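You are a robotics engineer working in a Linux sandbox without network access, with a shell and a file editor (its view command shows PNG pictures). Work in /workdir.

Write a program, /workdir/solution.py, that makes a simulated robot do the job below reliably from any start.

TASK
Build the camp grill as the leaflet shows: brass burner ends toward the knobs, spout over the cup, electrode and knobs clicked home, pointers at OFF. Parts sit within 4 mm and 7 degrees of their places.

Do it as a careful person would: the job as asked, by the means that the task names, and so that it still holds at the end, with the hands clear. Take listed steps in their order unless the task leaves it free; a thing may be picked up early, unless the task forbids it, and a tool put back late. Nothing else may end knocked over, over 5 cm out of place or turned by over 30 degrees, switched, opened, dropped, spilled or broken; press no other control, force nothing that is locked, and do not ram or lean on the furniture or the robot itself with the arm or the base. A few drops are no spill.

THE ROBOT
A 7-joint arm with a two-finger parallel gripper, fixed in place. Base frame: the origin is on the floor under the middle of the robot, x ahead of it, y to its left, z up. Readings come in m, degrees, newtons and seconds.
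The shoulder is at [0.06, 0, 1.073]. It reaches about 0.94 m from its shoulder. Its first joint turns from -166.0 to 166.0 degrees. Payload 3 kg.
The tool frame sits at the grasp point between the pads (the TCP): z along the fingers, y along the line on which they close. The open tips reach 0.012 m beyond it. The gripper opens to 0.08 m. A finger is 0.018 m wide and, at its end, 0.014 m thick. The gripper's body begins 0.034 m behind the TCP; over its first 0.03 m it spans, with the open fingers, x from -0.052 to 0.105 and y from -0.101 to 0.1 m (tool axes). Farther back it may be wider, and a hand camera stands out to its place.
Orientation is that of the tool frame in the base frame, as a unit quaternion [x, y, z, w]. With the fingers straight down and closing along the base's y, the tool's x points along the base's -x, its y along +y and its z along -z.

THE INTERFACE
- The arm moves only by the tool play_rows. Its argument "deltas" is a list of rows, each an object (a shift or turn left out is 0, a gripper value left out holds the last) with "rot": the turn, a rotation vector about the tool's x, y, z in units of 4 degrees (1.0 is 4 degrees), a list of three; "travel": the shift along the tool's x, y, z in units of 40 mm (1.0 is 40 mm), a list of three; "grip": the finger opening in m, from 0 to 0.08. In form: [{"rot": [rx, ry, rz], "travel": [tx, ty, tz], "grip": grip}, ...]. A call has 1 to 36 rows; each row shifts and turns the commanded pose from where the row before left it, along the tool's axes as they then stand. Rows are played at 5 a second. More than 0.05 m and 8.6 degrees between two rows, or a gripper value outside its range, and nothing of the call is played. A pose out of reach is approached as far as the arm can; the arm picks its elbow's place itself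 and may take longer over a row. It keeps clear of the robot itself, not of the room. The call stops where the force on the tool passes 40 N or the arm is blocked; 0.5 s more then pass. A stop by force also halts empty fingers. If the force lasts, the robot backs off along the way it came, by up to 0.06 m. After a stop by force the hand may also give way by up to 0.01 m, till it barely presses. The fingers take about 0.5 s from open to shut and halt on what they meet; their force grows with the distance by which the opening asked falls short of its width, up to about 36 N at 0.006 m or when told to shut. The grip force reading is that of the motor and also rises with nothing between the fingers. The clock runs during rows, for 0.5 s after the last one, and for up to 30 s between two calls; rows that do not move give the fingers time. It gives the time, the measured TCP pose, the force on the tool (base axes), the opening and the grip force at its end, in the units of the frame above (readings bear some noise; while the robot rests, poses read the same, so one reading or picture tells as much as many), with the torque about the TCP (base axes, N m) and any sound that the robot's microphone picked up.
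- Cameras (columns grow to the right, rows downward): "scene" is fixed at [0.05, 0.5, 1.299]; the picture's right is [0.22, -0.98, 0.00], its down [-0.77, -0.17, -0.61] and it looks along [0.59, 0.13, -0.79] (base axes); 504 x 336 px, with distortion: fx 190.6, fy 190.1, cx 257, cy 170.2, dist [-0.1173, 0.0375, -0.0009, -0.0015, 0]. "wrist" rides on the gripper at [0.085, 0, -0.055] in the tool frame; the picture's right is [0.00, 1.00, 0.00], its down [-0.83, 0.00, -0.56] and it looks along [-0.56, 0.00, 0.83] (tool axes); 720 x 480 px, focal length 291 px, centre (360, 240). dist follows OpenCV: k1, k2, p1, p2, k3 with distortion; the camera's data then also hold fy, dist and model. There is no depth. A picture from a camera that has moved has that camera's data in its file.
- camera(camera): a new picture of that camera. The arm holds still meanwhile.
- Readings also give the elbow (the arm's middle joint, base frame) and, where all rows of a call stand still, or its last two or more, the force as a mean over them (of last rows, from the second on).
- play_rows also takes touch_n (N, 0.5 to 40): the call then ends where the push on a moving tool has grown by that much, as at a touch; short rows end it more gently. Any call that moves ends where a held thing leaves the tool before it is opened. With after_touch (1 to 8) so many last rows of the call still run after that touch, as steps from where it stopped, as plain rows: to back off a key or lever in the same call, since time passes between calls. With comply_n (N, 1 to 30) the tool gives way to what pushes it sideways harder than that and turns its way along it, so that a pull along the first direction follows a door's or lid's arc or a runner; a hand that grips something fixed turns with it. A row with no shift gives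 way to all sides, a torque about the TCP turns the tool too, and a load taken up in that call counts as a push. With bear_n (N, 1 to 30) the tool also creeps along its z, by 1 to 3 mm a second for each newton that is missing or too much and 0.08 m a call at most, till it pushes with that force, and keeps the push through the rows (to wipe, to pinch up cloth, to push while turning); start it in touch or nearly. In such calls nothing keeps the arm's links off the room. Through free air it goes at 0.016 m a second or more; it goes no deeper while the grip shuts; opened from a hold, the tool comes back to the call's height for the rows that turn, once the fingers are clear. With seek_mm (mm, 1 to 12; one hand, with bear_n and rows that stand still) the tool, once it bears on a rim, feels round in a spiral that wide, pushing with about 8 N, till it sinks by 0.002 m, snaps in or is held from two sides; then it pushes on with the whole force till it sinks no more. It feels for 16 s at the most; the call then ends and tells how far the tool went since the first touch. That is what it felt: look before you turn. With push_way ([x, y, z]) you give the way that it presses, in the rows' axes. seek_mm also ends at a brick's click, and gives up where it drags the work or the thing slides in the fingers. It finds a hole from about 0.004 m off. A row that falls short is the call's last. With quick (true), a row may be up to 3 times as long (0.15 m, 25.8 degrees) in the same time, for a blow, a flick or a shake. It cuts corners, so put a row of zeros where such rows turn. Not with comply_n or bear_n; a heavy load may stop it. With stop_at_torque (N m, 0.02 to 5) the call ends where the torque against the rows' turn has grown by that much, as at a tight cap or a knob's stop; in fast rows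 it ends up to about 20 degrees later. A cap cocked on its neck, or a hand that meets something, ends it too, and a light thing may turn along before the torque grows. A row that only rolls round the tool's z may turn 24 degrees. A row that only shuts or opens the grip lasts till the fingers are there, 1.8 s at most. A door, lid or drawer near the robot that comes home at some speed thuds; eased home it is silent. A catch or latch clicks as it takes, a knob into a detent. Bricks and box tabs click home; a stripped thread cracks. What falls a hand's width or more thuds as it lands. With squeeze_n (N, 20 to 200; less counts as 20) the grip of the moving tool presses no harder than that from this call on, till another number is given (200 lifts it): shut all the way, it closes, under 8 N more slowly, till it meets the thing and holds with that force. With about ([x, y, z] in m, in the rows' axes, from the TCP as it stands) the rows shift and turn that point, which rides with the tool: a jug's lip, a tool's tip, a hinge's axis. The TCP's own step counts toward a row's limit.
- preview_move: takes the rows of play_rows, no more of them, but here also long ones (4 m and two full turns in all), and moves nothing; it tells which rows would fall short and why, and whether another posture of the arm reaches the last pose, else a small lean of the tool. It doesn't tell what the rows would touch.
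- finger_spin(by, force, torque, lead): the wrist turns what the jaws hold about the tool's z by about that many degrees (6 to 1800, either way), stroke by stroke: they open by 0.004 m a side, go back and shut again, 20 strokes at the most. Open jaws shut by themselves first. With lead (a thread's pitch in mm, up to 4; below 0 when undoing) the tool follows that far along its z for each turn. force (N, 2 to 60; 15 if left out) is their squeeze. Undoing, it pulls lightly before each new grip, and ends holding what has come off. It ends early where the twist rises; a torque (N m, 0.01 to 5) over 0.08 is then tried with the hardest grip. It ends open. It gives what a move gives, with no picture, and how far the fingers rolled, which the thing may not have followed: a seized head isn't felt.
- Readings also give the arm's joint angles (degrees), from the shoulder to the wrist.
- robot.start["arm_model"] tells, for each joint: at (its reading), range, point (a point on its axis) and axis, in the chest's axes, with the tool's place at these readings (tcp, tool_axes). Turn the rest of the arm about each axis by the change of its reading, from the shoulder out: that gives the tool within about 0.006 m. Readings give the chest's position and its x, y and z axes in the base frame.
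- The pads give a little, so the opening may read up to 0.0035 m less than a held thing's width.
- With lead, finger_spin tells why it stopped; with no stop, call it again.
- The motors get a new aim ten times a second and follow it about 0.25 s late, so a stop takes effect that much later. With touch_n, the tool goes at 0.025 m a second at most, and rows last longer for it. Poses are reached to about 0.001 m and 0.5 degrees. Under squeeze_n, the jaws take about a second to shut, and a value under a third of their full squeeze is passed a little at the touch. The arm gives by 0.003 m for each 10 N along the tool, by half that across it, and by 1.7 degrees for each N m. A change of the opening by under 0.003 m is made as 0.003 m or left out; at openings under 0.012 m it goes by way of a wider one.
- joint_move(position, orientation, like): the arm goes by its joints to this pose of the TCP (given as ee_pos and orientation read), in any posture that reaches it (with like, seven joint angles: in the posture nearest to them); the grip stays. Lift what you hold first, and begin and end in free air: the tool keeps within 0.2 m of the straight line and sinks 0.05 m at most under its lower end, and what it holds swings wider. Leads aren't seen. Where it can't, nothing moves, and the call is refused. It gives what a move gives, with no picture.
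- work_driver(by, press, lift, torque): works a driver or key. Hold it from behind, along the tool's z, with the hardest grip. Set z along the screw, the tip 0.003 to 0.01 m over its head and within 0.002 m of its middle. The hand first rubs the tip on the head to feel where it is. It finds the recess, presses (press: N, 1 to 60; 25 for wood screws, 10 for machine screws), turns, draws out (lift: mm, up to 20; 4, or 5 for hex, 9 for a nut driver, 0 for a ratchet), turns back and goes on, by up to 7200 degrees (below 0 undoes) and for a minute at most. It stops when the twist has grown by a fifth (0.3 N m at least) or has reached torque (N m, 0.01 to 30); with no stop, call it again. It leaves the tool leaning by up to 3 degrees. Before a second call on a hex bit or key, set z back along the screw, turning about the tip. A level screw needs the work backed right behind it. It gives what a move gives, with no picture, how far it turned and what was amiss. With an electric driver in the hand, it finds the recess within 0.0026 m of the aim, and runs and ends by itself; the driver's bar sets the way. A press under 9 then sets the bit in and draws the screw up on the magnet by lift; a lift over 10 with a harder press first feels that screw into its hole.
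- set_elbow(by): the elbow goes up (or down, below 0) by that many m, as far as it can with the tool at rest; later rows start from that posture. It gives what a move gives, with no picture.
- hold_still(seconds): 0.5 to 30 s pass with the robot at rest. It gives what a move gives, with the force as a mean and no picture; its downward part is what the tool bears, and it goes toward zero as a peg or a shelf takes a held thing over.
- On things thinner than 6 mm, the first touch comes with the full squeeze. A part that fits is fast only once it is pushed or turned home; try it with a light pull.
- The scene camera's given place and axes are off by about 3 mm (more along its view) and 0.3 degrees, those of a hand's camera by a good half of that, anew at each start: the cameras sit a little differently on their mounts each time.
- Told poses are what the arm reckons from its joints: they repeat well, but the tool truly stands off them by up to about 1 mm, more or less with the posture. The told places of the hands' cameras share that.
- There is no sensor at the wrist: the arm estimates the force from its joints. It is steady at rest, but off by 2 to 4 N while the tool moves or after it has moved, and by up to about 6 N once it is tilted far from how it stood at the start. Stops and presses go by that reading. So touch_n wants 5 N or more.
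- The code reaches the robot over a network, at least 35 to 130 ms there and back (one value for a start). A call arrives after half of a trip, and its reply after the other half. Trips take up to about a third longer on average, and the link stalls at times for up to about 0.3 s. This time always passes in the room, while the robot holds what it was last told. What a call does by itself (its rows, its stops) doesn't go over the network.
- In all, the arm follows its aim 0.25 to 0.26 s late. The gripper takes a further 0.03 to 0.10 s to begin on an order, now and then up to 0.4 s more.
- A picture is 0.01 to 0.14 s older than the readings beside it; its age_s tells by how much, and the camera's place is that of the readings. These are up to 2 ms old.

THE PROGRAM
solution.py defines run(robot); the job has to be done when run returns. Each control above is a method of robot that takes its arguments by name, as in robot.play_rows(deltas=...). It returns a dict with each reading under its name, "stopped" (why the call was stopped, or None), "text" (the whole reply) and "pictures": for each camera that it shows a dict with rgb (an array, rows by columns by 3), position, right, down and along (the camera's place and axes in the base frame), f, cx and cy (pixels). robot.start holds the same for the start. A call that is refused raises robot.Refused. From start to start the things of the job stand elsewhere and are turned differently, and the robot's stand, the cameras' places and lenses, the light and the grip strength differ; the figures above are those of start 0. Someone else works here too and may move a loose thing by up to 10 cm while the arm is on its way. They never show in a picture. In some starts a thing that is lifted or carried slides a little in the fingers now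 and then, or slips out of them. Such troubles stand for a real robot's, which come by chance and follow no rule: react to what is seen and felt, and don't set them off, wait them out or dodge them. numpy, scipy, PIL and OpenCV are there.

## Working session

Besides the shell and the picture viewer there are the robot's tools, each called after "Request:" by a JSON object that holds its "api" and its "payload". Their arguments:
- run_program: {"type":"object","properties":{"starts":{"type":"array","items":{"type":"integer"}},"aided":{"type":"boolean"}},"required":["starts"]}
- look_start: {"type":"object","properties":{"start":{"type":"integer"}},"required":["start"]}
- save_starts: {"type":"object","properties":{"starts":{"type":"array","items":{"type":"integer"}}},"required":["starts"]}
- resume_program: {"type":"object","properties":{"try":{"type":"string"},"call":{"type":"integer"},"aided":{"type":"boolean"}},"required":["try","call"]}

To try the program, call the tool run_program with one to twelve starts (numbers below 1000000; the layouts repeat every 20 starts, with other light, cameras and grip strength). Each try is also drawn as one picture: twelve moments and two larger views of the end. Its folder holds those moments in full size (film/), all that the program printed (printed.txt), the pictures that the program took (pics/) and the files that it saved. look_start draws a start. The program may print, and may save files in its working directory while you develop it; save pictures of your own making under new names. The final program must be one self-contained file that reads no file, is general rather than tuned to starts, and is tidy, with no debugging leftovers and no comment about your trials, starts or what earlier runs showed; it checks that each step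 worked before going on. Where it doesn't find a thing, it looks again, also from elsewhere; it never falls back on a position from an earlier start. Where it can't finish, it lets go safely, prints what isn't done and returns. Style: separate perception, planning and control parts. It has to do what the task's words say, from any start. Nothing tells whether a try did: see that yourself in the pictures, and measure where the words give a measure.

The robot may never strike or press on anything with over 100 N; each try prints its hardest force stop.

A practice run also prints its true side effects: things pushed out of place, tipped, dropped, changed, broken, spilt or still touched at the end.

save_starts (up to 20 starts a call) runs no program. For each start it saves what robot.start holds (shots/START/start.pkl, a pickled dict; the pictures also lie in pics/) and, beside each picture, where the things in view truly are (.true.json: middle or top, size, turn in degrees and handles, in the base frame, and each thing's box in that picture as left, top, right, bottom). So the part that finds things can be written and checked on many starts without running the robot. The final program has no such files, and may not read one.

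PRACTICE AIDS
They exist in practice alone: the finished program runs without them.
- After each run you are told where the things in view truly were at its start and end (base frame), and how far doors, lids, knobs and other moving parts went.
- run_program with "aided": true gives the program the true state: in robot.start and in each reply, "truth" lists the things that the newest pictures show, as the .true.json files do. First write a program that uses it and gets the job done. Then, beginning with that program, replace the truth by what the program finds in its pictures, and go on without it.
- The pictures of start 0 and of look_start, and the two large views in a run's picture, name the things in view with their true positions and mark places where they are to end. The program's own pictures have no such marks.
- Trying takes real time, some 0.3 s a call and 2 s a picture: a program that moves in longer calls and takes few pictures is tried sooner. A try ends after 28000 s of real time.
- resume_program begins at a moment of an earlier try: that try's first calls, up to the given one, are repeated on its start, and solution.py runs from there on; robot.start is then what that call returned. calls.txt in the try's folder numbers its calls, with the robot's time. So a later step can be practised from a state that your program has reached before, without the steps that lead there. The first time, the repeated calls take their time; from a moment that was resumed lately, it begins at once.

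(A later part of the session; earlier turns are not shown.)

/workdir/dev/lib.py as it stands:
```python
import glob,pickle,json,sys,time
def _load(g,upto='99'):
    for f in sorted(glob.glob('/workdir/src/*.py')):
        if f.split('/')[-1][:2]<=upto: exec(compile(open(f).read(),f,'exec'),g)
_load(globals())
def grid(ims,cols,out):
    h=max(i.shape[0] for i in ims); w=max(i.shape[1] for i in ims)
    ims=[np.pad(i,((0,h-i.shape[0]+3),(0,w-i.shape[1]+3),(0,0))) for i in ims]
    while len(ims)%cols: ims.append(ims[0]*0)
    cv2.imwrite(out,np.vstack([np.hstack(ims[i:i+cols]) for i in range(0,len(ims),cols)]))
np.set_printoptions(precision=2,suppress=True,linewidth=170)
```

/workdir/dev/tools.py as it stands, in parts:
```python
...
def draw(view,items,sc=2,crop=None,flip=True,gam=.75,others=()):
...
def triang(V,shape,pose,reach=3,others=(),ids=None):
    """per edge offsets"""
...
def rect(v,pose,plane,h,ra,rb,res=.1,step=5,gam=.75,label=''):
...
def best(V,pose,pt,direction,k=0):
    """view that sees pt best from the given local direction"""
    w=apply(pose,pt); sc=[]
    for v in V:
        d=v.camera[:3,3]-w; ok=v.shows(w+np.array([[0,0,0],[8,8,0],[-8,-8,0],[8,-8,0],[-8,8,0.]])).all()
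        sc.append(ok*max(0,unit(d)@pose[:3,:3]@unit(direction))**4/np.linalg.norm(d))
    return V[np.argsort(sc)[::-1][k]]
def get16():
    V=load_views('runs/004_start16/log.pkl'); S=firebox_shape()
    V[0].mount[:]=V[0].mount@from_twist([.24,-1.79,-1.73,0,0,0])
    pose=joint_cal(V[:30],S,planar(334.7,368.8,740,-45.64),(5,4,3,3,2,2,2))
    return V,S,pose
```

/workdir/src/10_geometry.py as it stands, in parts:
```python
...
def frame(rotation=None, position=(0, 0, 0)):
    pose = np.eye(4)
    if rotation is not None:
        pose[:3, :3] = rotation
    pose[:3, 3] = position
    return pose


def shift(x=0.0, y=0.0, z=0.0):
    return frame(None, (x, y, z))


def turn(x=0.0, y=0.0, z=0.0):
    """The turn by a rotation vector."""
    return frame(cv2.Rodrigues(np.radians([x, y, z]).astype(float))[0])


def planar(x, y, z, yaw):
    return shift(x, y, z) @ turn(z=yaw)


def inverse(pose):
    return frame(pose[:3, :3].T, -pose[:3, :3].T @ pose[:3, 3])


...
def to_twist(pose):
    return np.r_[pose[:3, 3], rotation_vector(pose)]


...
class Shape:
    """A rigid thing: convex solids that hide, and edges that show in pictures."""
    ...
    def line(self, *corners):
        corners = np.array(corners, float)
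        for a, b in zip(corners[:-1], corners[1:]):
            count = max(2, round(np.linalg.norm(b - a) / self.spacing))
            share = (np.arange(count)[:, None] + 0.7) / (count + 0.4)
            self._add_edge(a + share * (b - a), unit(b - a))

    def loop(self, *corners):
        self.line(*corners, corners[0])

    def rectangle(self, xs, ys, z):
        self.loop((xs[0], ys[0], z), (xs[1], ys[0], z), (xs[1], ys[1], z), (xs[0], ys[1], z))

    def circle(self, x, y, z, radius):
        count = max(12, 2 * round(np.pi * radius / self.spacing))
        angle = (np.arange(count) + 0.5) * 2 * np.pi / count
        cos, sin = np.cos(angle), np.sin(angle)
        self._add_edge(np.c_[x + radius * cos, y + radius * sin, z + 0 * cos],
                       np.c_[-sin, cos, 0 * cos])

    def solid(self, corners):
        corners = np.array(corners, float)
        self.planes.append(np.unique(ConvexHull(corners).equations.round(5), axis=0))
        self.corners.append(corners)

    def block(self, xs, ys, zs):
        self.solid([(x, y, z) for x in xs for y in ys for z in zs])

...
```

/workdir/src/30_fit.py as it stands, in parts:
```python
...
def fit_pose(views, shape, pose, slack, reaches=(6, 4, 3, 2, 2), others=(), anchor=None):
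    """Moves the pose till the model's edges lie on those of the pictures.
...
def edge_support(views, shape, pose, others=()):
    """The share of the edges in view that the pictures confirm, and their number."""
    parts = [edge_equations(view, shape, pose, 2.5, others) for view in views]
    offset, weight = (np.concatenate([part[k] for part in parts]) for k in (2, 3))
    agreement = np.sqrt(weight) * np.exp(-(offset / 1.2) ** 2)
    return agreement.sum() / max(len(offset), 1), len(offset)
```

View /workdir/tmp/a.png

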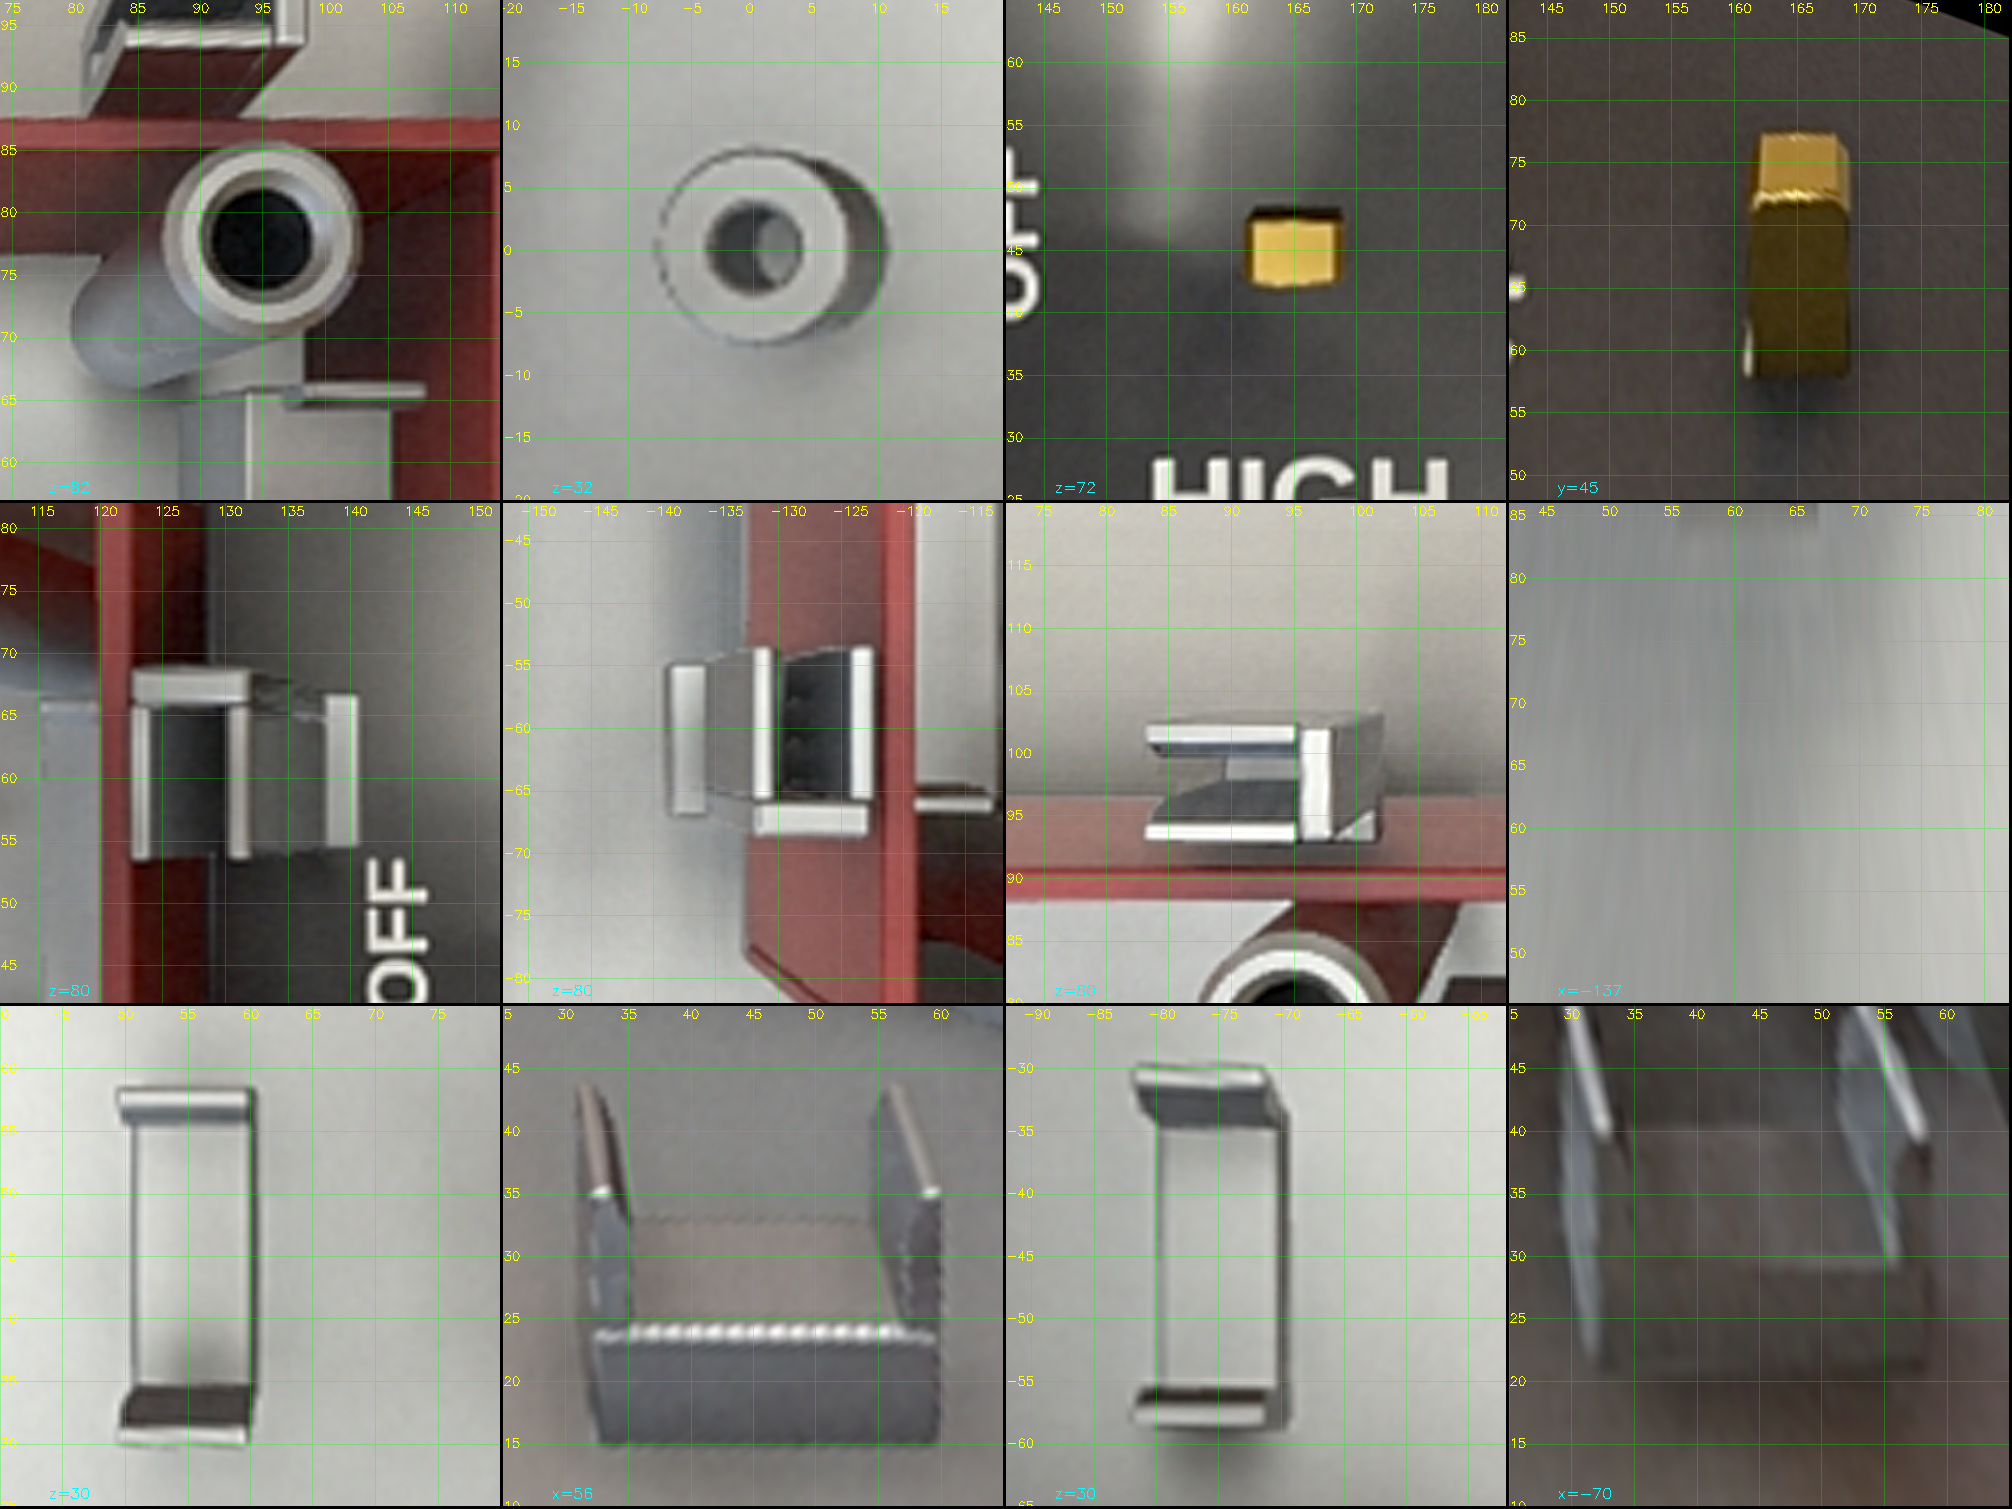

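```bash
cd /workdir && cat > tmp/c2.py <<'E'
import sys; sys.path.insert(0,'dev')
from tools import *
V,S,pose=get16()
F=V[:30]; ims=[]
def add(pt,dr,plane,k=0,r=30):
    i='xyz'.index(plane); o=[j for j in range(3) if j!=i]
    ims.append(rect(best(F,pose,pt,dr,k),pose,plane,pt[i],(pt[o[0]]-r,pt[o[0]]+r),(pt[o[1]]-r,pt[o[1]]+r),r/250))
add((105,45,55),(0,0,1),'z'); add((-105,-45,55),(0,0,1),'z'); add((-100,45,50),(1,0,.6),'x'); add((100,-45,50),(-1,0,.6),'x')
add((0,-115,42),(0,0,1),'z',r=45); add((0,-115,30),(0,-.4,1),'z',1,r=45); add((0,-141,35),(0,-1,.6),'y',r=45); add((127.5,66,68),(0,-1,.7),'y')
grid(ims,4,'tmp/a.png')
T=Shape(1.5); T.planes=S.planes[:5]
for x,y in((95,78),(-95,-78)):
    T.circle(x,y,82,7.9);T.circle(x,y,82,5.7);T.circle(x,y,80,4.3)
T.circle(0,0,32,7.5);T.circle(0,0,32,3.75)
T.rectangle((161.5,168.5),(42,48),74)
T.line((123,54,80),(123,66,80));T.line((132,54,80),(132,66,80));T.line((123,68.5,80),(132,68.5,80))
T.line((83,93,80),(95,93,80));T.line((83,102,80),(95,102,80));T.line((98,93,80),(98,102,80))
T.line((50,34,28),(50,56,28));T.line((60,34,28),(60,56,28));T.line((50,31.5,39),(60,31.5,39));T.line((50,58.5,39),(60,58.5,39))
triang(F,T,pose,2.5)
E
python3 tmp/c2.py
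```

```text
  0 circ [95. 78. 82.] r=7.90 -> [95.09 78.04 81.14] r=8.01 n=474 inl=0.78
  1 circ [95. 78. 82.] r=5.70 -> [95.12 78.03 82.53] r=5.34 n=343 inl=0.70
  2 circ [95. 78. 80.] r=4.30 -> [95.02 78.1  80.72] r=4.17 n=265 inl=0.66
  3 circ [-95. -78.  82.] r=7.90 -> [-95.07 -77.94  81.07] r=8.00 n=420 inl=0.65
  4 circ [-95. -78.  82.] r=5.70 -> [-95.03 -77.82  82.36] r=5.36 n=290 inl=0.76
  6 circ [-0.  0. 32.] r=7.50 -> [-0.18  0.02 31.66] r=7.31 n=830 inl=0.71
  7 circ [-0.  0. 32.] r=3.75 -> [-0.08 -0.11 31.8 ] r=3.44 n=412 inl=0.77
  8 line [165.  42.  74.] x -> [165.    42.49  74.16]  n=70 inl=0.89
  9 line [168.5  45.   74. ] y -> [168.12  45.    74.88]  n=52 inl=0.96
 10 line [165.  48.  74.] x -> [165.    47.54  74.7 ]  n=71 inl=0.92
 11 line [161.5  45.   74. ] y -> [161.82  45.    72.15]  n=59 inl=0.66
 12 line [123.  60.  80.] y -> [123.35  60.    81.83]  n=96 inl=0.71
 13 line [132.  60.  80.] y -> [131.95  60.    80.52]  n=96 inl=0.65
 14 line [127.5  68.5  80. ] x -> [127.5   68.65  79.72]  n=72 inl=0.51
 15 line [89. 93. 80.] x -> [89.   93.38 81.84]  n=88 inl=0.74
 16 line [ 89. 102.  80.] x -> [ 89.   102.03  80.03]  n=88 inl=0.80
 17 line [98.  97.5 80. ] y -> [98.03 97.5  81.71]  n=66 inl=0.59
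 18 line [50. 45. 28.] y -> [50.3  45.   28.35]  n=377 inl=0.74
 19 line [60. 45. 28.] y -> [59.62 45.   28.61]  n=384 inl=0.54
 20 line [55.  31.5 39. ] x -> [55.   32.28 38.6 ]  n=182 inl=0.74
 21 line [55.  58.5 39. ] x -> [55.   58.25 39.65]  n=168 inl=0.65
```

View /workdir/tmp/a.png

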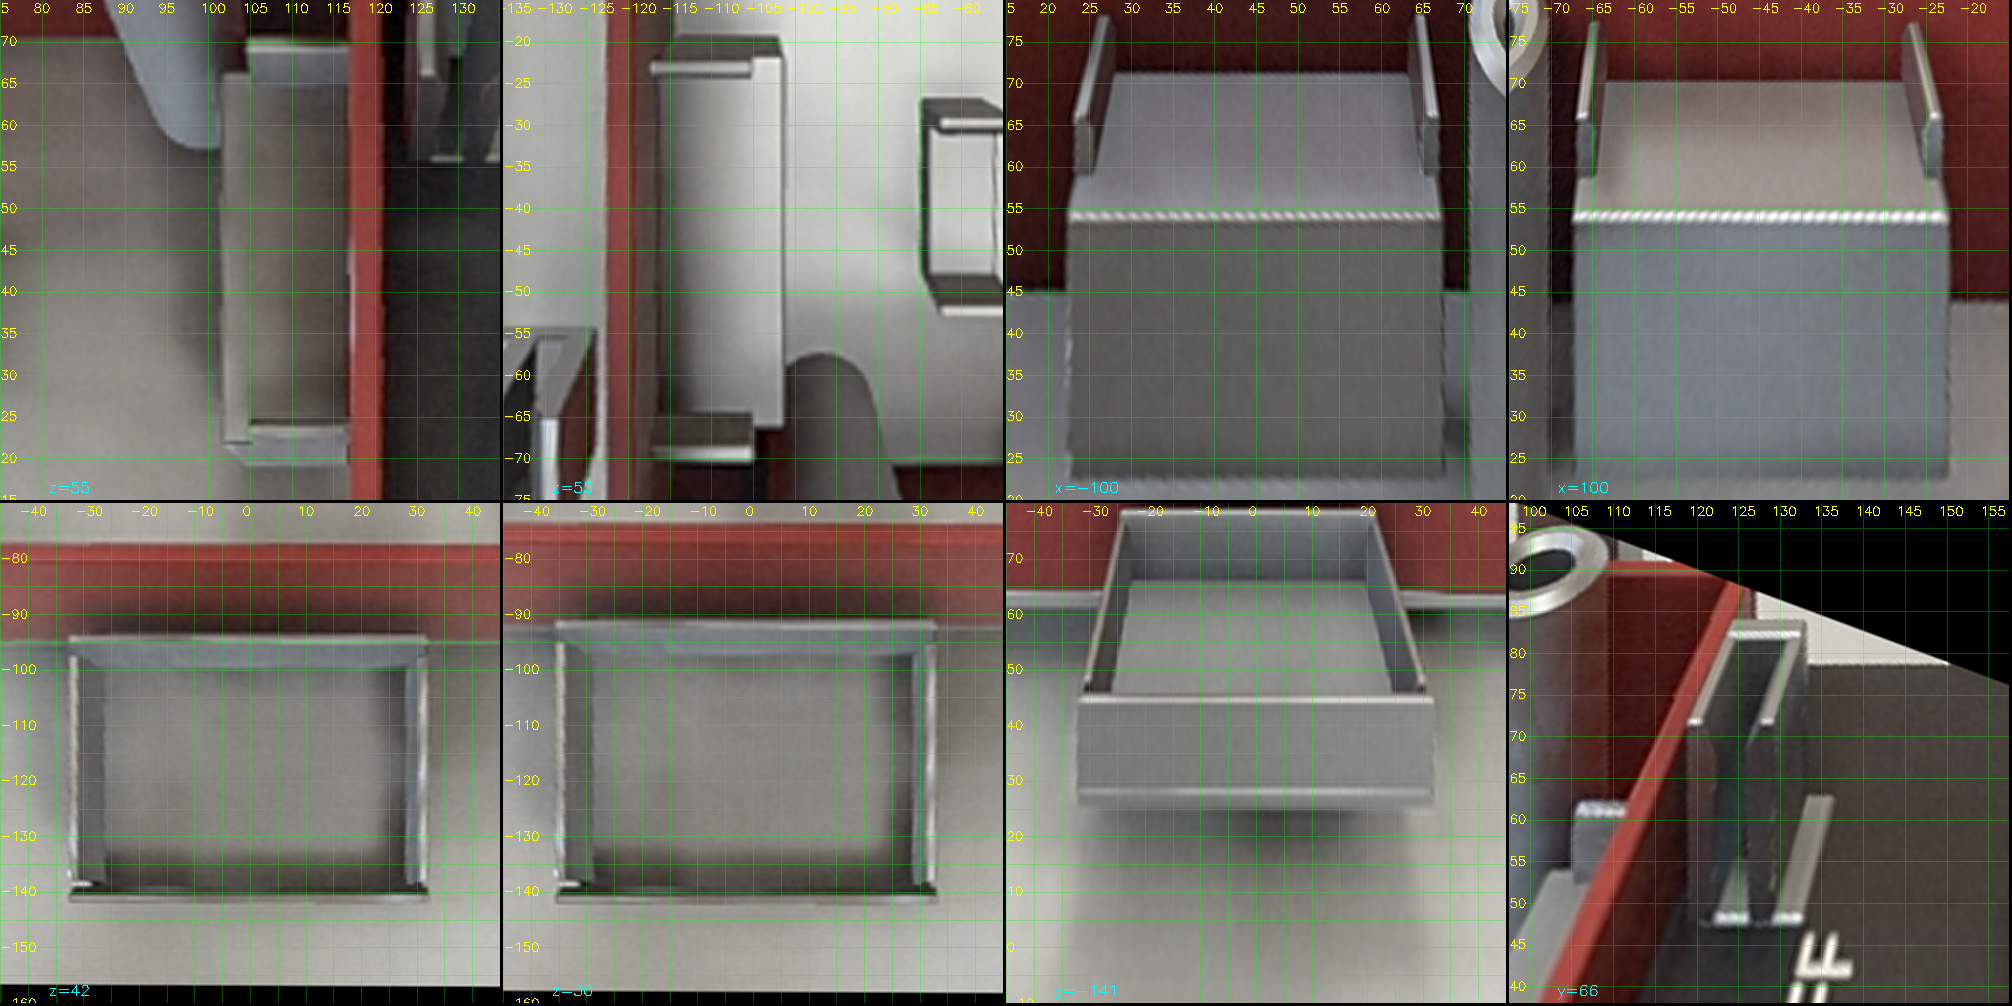

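```bash
cd /workdir && cat > tmp/c3.py <<'E'
import sys; sys.path.insert(0,'dev')
from tools import *
V,S,pose=get16()
F=V[:30]
T=Shape(2); T.planes=S.planes[:5]
T.line((102,23,52),(102,67,52));T.line((-102,23,52),(-102,67,52));T.line((117,26,52),(117,64,52));T.line((105,23,62),(116,23,62));T.line((105,67,62),(116,67,62))
T.rectangle((-32,32),(-142,-94),44); T.rectangle((-28.5,28.5),(-138.5,-97.5),28)
T.line((-80,34,28),(-80,56,28));T.line((-70,34,28),(-70,56,28))
triang(F,T,pose,3)
ims=[]
P=lambda x,y,yaw: planar(x,y,744,yaw)
el=planar(52,488,744,-5); kn=P(-49,552,-45); cup=P(83,419,-45); pl=P(125,584,-45); bu=P(479,27,-45); sh=P(559,106,-45); gl=P(217,677,-45); gs=P(661,180,-45)
ims=[rect(V[31],el,'z',6.5,(-30,30),(-30,30),.12,label='el'),rect(V[35],kn,'z',28,(-30,30),(-30,30),.12,label='kn'),rect(V[36],kn,'y',0,(-30,30),(-15,45),.12,label='kn'),
rect(V[39],cup,'z',36,(-35,35),(-35,35),.14,label='cup'),
rect(V[44],pl,'y',-88,(-125,-55),(-15,55),.14,label='pl'),rect(V[32],pl,'y',-88,(-35,35),(-20,50),.14,label='pl'),rect(V[43],pl,'z',12,(-35,35),(-125,-55),.14,label='pl'),
rect(V[51],bu,'z',16,(45,115),(-35,35),.14,label='bu'),rect(V[52],bu,'y',-10,(45,115),(-25,45),.14,label='bu'),rect(V[54],sh,'x',-115.5,(-35,35),(-25,45),.14,label='sh'),
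rect(V[60],gs,'y',-1.5,(-5,85),(-10,80),.18,label='gs'),rect(V[48],gl,'y',-1.5,(15,105),(-10,80),.18,label='gl')]
grid(ims,4,'tmp/a.png')
E
python3 tmp/c3.py
```

```text
  0 line [102.  45.  52.] y -> [101.42  45.    51.59]  n=448 inl=0.74
  1 line [-102.   45.   52.] y -> [-101.35   45.     51.56]  n=440 inl=0.80
  2 line [117.  45.  52.] y -> [116.71  45.    51.99]  n=330 inl=0.79
  3 line [110.5  23.   62. ] x -> [110.5   23.19  60.93]  n=108 inl=0.67
  4 line [110.5  67.   62. ] x -> [110.5   67.69  60.42]  n=110 inl=0.64
  5 line [   0. -142.   44.] x -> [  -0.   -141.29   44.11]  n=599 inl=0.64
  6 line [  32. -118.   44.] y -> [  31.58 -118.     44.24]  n=367 inl=0.71
  7 line [ -0. -94.  44.] x -> [ -0.   -94.41  45.19]  n=192 inl=0.95
  8 line [ -32. -118.   44.] y -> [ -31.49 -118.     43.86]  n=357 inl=0.48
  9 line [  -0.  -138.5   28. ] x -> [  -0.   -138.84   29.2 ]  n=435 inl=0.59
 10 line [  28.5 -118.    28. ] y -> [  28.83 -118.     29.29]  n=257 inl=0.51
 11 line [  0.  -97.5  28. ] x -> [ -0.   -97.22  29.5 ]  n=168 inl=0.94
 12 line [ -28.5 -118.    28. ] y -> [ -28.99 -118.     29.23]  n=258 inl=0.62
 13 line [-80.  45.  28.] y -> [-79.53  45.    28.62]  n=256 inl=0.72
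 14 line [-70.  45.  28.] y -> [-70.39  45.    28.35]  n=290 inl=0.76
```

View /workdir/tmp/a.png

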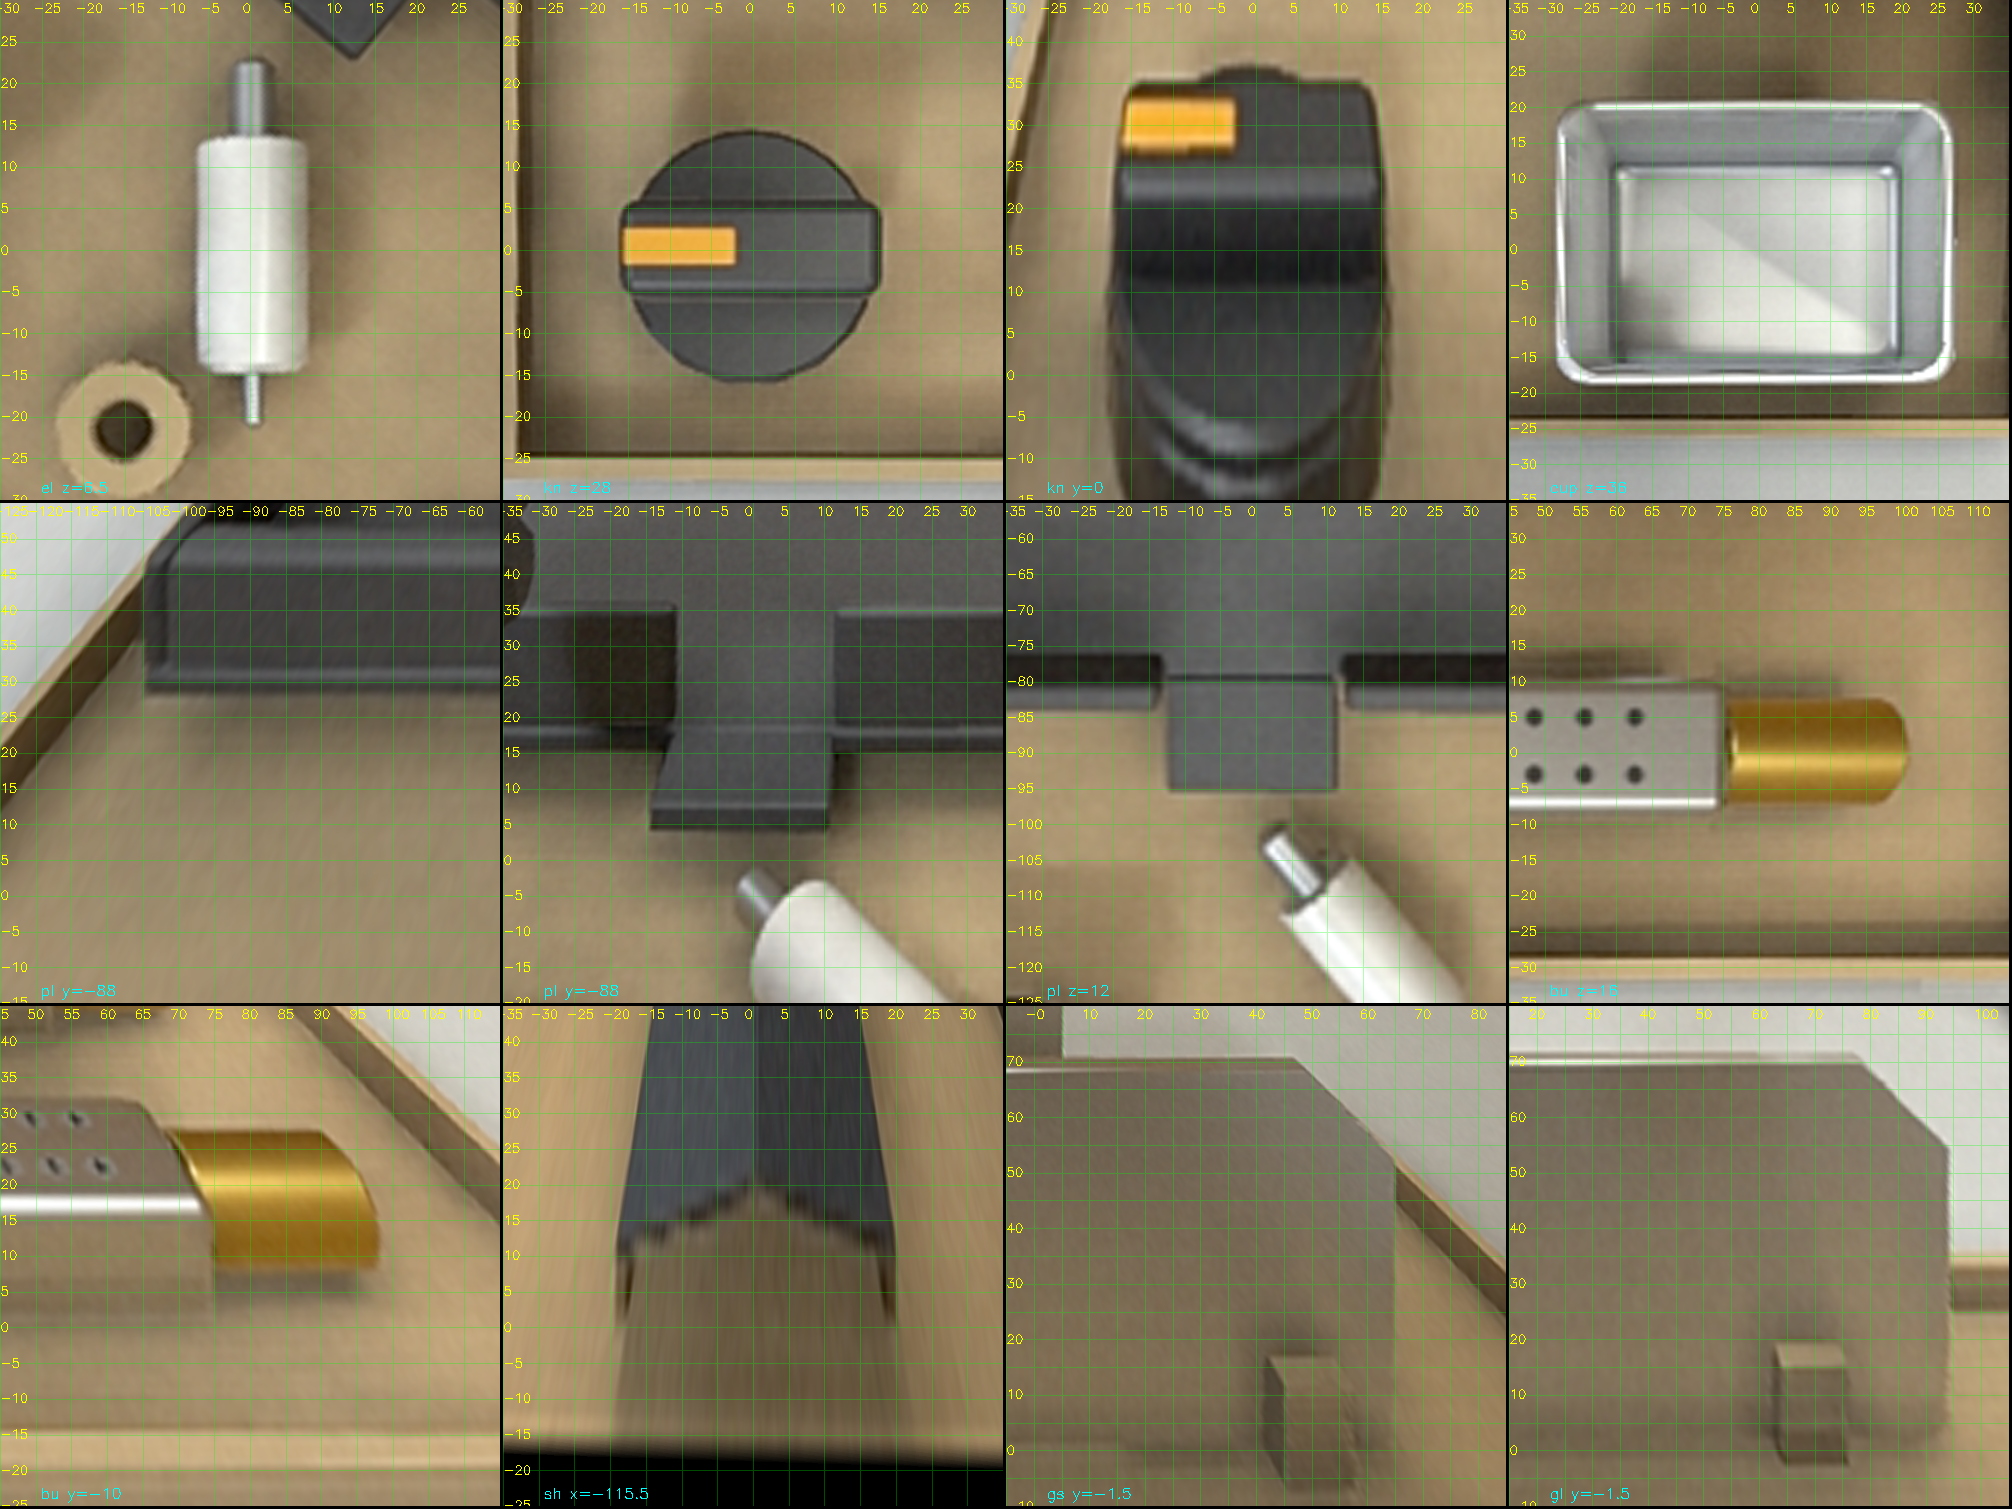

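```bash
cd /workdir && cat > src/20_models.py <<'E'
# ----------------------------------------------------------------------------
# Models: each part has its origin in the middle of its underside
# ----------------------------------------------------------------------------

SIDES = (-1, 1)
POSTS = [(95 * end, 78 * side) for end in SIDES for side in SIDES]
POST_TOP = 82


def finger_shape(opening):
    """Both fingers in the tool frame."""
    shape = Shape(1.5)
    for side in SIDES:
        y = opening / 2
        shape.block((-10, 10), (side * (y - 1), side * (y + 15)), (-12, 13))
        shape.solid([(x, side * (y + dy), z) for x in (-12, 12) for dy, z in ((6, -8), (18, -8), (0, -45), (28, -45), (28, -28))])
    return shape


def firebox_shape():
    """x points to the knobs, y away from the cup holder; z is zero on the table."""
    shape = Shape(4)
    shape.rectangle((-119.9, 119.9), (-89.85, 89.85), 73.9)
    shape.rectangle((-117.1, 117.1), (-87.1, 87.1), 73.9)
    shape.rectangle((-117, 117), (-87, 87), 20.3)
    shape.line((120, -89.85, 59), (190, -89.85, 59), (190, 89.85, 59), (120, 89.85, 59))
    shape.line((-32, -94.5, 44.5), (-32, -141.5, 44.5), (32, -141.5, 44.5), (32, -94.5, 44.5), (-32, -94.5, 44.5))
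    shape.block((-120, 120), (-90, 90), (16, 20))
    shape.block((120, 190), (-90, 90), (16, 59))
    shape.block((-32, 32), (-141.5, -94.5), (25, 29))
    shape.rod(0, 0, (20, 32), 7.4)
    shape.spacing = 2
    shape.circle(0, 0, 31.8, 7.35)
    shape.circle(0, 0, 31.8, 3.45)
    for x, y in POSTS:
        shape.rod(x, y, (20, POST_TOP), 8)
        shape.circle(x, y, 81.1, 8)
        shape.circle(x, y, 80.7, 4.2)
    shape.spacing = 4
    for side in SIDES:
        shape.block((-120, 120), (87 * side, 90 * side), (20, 74))
        shape.block((117 * side, 120 * side), (-90, 90), (20, 74))
        shape.block((29 * side, 32 * side), (-141.5, -94.5), (29, 44))
        shape.block((-32, 32), (-118 + 21 * side, -118 + 23.5 * side), (29, 44))
        shape.block((161.3, 168.7), (42 * side, 48 * side), (59, 74.5))
        shape.rectangle((161.8, 168.2), (42.5 * side, 47.5 * side), 74.5)
        shape.block((83.5 * side, 98 * side), (93, 102), (55, 82))
        for end in SIDES:
            shape.block((123 * end, 132 * end), (54 * side, 68.5 * side), (55, 82))
            shape.block((101.3 * end, 117 * end), (22.5 * side, 67.5 * side), (20, 52))
            shape.line((101.4 * end, 22.5 * side, 51.6), (101.4 * end, 67.5 * side, 51.6))
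            shape.line((116.8 * end, 26 * side, 52), (116.8 * end, 64 * side, 52))
            for y in (45 + 20.5 * end, 45 + 22.5 * end):
                shape.block((104.5 * side, 117 * side), (y - 1, y + 1), (52, 61))
                shape.block((104.5 * side, 117 * side), (-y - 1, -y + 1), (52, 61))
        for x in (-75, 55):
            shape.block((x - 5, x + 5), (32 * side, 58 * side), (20, 28.5))
            for end in SIDES:
                shape.line((x + 4.7 * end, 34 * side, 28.4), (x + 4.7 * end, 56 * side, 28.4))
                shape.block((x - 5, x + 5), (45 * side + 11 * end, 45 * side + 13.5 * end), (28, 39))
    return shape


def electrode_shape():
    shape = Shape(1.5)
    shape.rod(0, 0, (0, 9), 2.4)
    shape.rod(0, 0, (9, 37), 6.5)
    shape.rod(0, 0, (37, 44), 1.0, outline=False)
    shape.circle(0, 0, 0.2, 2.3)
    shape.circle(0, 0, 9.3, 6.3)
    shape.circle(0, 0, 36.6, 6.3)
    return shape


def burner_shape():
    """The brass end points along x."""
    shape = Shape(4)
    shape.block((-100, 75), (-10, 10), (0, 16))
    shape.rectangle((-99.4, 74.6), (-9.4, 9.4), 15.4)
    shape.spacing = 2
    angle = np.arange(12) * np.pi / 6
    shape.solid([(x, 7.5 * np.cos(a), 8 + 7.5 * np.sin(a)) for a in angle for x in (75, 100)])
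    return shape


def shield_shape():
    shape = Shape(4)
    profile = [(-20, 0), (-20, 10), (0, 19), (20, 10), (20, 0)]
    shape.solid([(x, y, z) for x in (-115.5, 115.5) for y, z in profile])
    for y, z in profile:
        shape.line((-115.5, y, z), (115.5, y, z))
    shape.spacing = 2
    for end in SIDES:
        shape.line(*[(115.5 * end, y, z) for y, z in profile[1:-1]])
    return shape


def cup_shape():
    shape = Shape(2)
    for side in SIDES:
        shape.block((-25, 25), (18.5 * side, 20 * side), (0, 36))
        shape.block((26.5 * side, 28 * side), (-17, 17), (0, 36))
        for inset in (0, 1.5):
            shape.line((-23, (20 - inset) * side, 35.7), (23, (20 - inset) * side, 35.7))
            shape.line(((28 - inset) * side, -15, 35.7), ((28 - inset) * side, 15, 35.7))
    return shape


def knob_shape():
    """The orange pointer lies along -x."""
    shape = Shape(1.5)
    shape.rod(0, 0, (0, 15), 16.5)
    shape.circle(0, 0, 0.3, 16.3)
    shape.circle(0, 0, 14.5, 16.3)
    shape.block((-16, 16), (-5.5, 5.5), (15, 27.5))
    shape.rectangle((-15.6, 15.6), (-5.2, 5.2), 27)
    shape.rectangle((-16, -2), (-2.3, 2.3), 28)
    return shape


def plate_shape():
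    """The spout points along -y; the origin is level with the ends of the four pins."""
    shape = Shape(4)
    shape.block((-118, 118), (-88, 88), (8, 12))
    shape.block((-12, 12), (-104, -88), (8, 12))
    shape.block((-118, 118), (84, 88), (12, 30))
    shape.line((-12, -88, 12), (-12, -104, 12), (12, -104, 12), (12, -88, 12))
    for side in SIDES:
        shape.block((114 * side, 118 * side), (-88, 88), (12, 30))
        shape.block((12 * side, 118 * side), (-88, -84), (12, 30))
        for x, y, z in ((118, 88, 30), (114, 84, 30), (114, 84, 12), (118, 88, 8)):
            shape.line((0, y, z), (x * side, y, z), (x * side, -y, z), (12 * side, -y, z))
    return shape


def guard_shape(length):
    shape = Shape(3)
    half = length / 2
    profile = [(-half, 0), (-half, 52), (16 - half, 68), (half - 16, 68), (half, 52), (half, 0)]
    shape.solid([(x, y, z) for y in (-1.5, 1.5) for x, z in profile])
    for side in SIDES:
        shape.loop(*[(x, 1.5 * side, z) for x, z in profile])
    return shape
E
cat > tmp/c4.py <<'E'
import sys; sys.path.insert(0,'dev')
from tools import *
V,S,pose=get16(); print(to_twist(pose),V[0].mount[:3,3],to_twist(inverse(NOMINAL_MOUNT)@V[0].mount))
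P=lambda x,y,yaw: planar(x,y,744,yaw)
fl=(5,5,.1,.05,.05,5); ims=[]
for nm,sh,p,idx,sl in (('el',electrode_shape(),planar(52,488,750.5,-5)@turn(x=90)@shift(z=-22),[30,31,32,33,38,39,40],(5,.1,5,.05,5,.01)),
   ('kn',knob_shape(),P(-49,552,-45),range(34,38),fl),('cup',cup_shape(),P(83,419,-45),[31,38,39,40,41,42,45],fl),('pl',plate_shape(),P(125,584,-45)@shift(y=8),range(30,50),fl),
   ('bu',burner_shape(),P(479,27,-45),range(50,58),fl),('sh',shield_shape(),P(559,106,-45),range(50,62),fl),('gs',guard_shape(130),P(661,180,-45),range(54,62),fl)):
    vs=[V[i] for i in idx]
    q=fit_pose(vs,sh,p,sl,(4,3,3,2,2)); print(nm,to_twist(inverse(p)@q),edge_support(vs,sh,q))
    triang(vs,sh,q,3,ids=range(0,16))
    if nm in('el','kn','cup'): ims+=[draw(v,[(sh,q)],4 if nm!='cup' else 3,480) for v in (vs[1:3] if nm!='el' else vs[:4])]
ims+=[rect(V[43],V[43].tool,'x',9,(30,80),(-35,15),.1),rect(V[43],V[43].tool,'x',9,(-80,-30),(-35,15),.1),rect(V[43],V[43].tool,'y',40,(-25,25),(-30,20),.1),rect(V[43],V[43].tool,'z',-9,(-25,25),(25,75),.1)]
grid(ims,4,'tmp/a.png')
E
python3 tmp/c4.py | cut -c1-110
```

```text
[334.66 368.87 739.87   0.06  -0.01 -45.66] [ 87.83   0.26 -55.7 ] [ 0.26 -1.95 -2.17 -0.12 -0.07 -0.14]
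el [-0.23  0.13 -0.15 -0.01  0.53 -0.  ] (np.float64(0.7223143213759962), 559)
  0 circ [-0.  -0.   0.2] r=2.30 -> [-0.2   0.14  0.13] r=2.70 n=46 inl=0.63
  1 circ [-0.   0.   9.3] r=6.30 -> [-0.25  0.66  9.57] r=6.33 n=86 inl=0.92
  2 circ [-0.   0.  36.6] r=6.30 -> [-0.26  0.46 36.41] r=5.43 n=114 inl=0.67
kn [-0.76  0.53  0.1   0.   -0.    1.01] (np.float64(0.6345012113697394), 465)
  0 circ [0.  0.  0.3] r=16.30 -> [ 0.   -0.19  2.2 ] r=16.74 n=113 inl=0.89
  1 circ [ 0.   0.  14.5] r=16.30 -> [ 0.09 -0.19 16.12] r=16.74 n=196 inl=0.56
  6 line [-9.  -2.3 28. ] x -> [-9.   -2.29 30.1 ]  n=36 inl=0.86
  7 line [-2.  0. 28.] y -> [-1.82  0.   30.01]  n=12 inl=0.75
  8 line [-9.   2.3 28. ] x -> [-9.    1.97 30.15]  n=36 inl=0.94
  9 line [-16.   0.  28.] y -> [-15.96   0.    27.55]  n=12 inl=0.58
cup [-0.94  0.88  0.28  0.01  0.04 -0.17] (np.float64(0.7179767231369352), 1064)
  0 line [  0.  -20.   35.7] x -> [ -0.   -19.47  35.62]  n=161 inl=0.79
  1 line [-28.   -0.   35.7] y -> [-27.63  -0.    36.69]  n=105 inl=0.70
  2 line [  0.  -18.5  35.7] x -> [ -0.   -18.49  35.65]  n=161 inl=0.87
  3 line [-26.5  -0.   35.7] y -> [-26.37  -0.    36.14]  n=105 inl=0.93
  4 line [ 0.  20.  35.7] x -> [-0.   19.59 35.55]  n=161 inl=0.73
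  5 line [28.  -0.  35.7] y -> [27.49  0.   36.15]  n=105 inl=0.85
  6 line [ 0.  18.5 35.7] x -> [-0.   18.5  35.72]  n=161 inl=0.84
  7 line [26.5 -0.  35.7] y -> [26.4   0.   35.95]  n=105 inl=0.87
pl [-0.78  0.83  0.48  0.09  0.08 -0.05] (np.float64(0.6458378566037405), 6787)
  0 line [-12. -96.  12.] y -> [-11.87 -96.    12.21]  n=64 inl=0.78
  1 line [   0. -104.   12.] x -> [  -0.   -103.95   11.99]  n=100 inl=0.84
  2 line [ 12. -96.  12.] y -> [ 11.84 -96.    12.4 ]  n=57 inl=0.89
  3 line [-59.  88.  30.] x -> [-59.    87.67  30.19]  n=288 inl=0.78
  4 line [-118.   -0.   30.] y -> [-117.65    0.     30.06]  n=432 inl=0.79
  5 line [-65. -88.  30.] x -> [-65.   -87.82  29.67]  n=361 inl=0.89
  6 line [-57.  84.  30.] x -> [-57.    84.17  29.6 ]  n=271 inl=0.90
  7 line [-114.   -0.   30.] y -> [-114.48    0.     29.72]  n=408 inl=0.83
  8 line [-63. -84.  30.] x -> [-63.   -84.58  30.  ]  n=355 inl=0.66
  9 line [-57.  84.  12.] x -> [-57.   84.5  12.6]  n=229 inl=0.76
 10 line [-114.   -0.   12.] y -> [-114.27    0.     12.92]  n=379 inl=0.77
 11 line [-63. -84.  12.] x -> [-63.   -84.04  13.47]  n=123 inl=0.85
 12 line [-59.  88.   8.] x -> [-59.    87.94   9.68]  n=60 inl=1.00
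 13 line [-118.   -0.    8.] y -> [-117.35   -0.      8.21]  n=44 inl=1.00
 14 line [-65. -88.   8.] x -> [-65.   -87.83   9.05]  n=288 inl=0.79
 15 line [59. 88. 30.] x -> [59.   87.82 29.98]  n=309 inl=0.68
bu [0. 0. 0. 0. 0. 0.] (np.float64(0.0), 0)
sh [ 0.36  0.14 -0.03 -0.01 -0.03 -0.12] (np.float64(0.7172611168211508), 2264)
  0 line [  0. -20.   0.] x -> [  0.   -20.22   0.74]  n=311 inl=0.69
  1 line [  0. -20.  10.] x -> [ -0.   -19.8    9.73]  n=497 inl=0.77
  2 line [ 0.  0. 19.] x -> [ 0.   -0.   18.77]  n=502 inl=0.53
  3 line [ 0. 20. 10.] x -> [-0.   19.86  9.93]  n=583 inl=0.73
  4 line [ 0. 20.  0.] x -> [-0.   18.08 -2.05]  n=167 inl=1.00
  5 line [-115.5  -10.    14.5] y -> [-115.72   -9.75   13.95]  n=55 inl=0.81
  6 line [-115.5   10.    14.5] y -> [-115.74    9.68   13.79]  n=60 inl=0.73
  7 line [115.5 -10.   14.5] y -> [115.67  -9.77  13.99]  n=48 inl=0.83
  8 line [115.5  10.   14.5] y -> [115.6    9.84  14.15]  n=41 inl=0.88
gs [ 0.66  0.31 -0.13  0.03 -0.03 -0.17] (np.float64(0.6495458096696801), 1241)
  0 line [-65.   -1.5  26. ] z -> [-64.8   -0.87  26.  ]  n=97 inl=0.69
  1 line [-57.   -1.5  60. ] x -> [-56.96  -1.01  59.96]  n=49 inl=0.58
  2 line [ 0.  -1.5 68. ] x -> [-0.   -1.11 67.66]  n=219 inl=0.82
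  3 line [57.  -1.5 60. ] x -> [57.16 -0.87 60.16]  n=32 inl=0.89
  4 line [65.  -1.5 26. ] z -> [65.05 -0.92 26.  ]  n=78 inl=0.71
  5 line [ 0.  -1.5  0. ] x -> [ 0.   -1.24  0.51]  n=215 inl=0.35
  6 line [-65.    1.5  26. ] z -> [-65.05   1.42  26.  ]  n=51 inl=0.95
  7 line [-57.    1.5  60. ] x -> [-57.12   1.32  60.12]  n=48 inl=0.83
  8 line [ 0.   1.5 68. ] x -> [-0.    1.38 67.99]  n=219 inl=0.74
  9 line [57.   1.5 60. ] x -> [57.15  1.4  60.15]  n=40 inl=0.89
 10 line [65.   1.5 26. ] z -> [64.8   1.03 26.  ]  n=64 inl=0.58
 11 line [0.  1.5 0. ] x -> [-0.    0.66 -3.57]  n=129 inl=0.82
```

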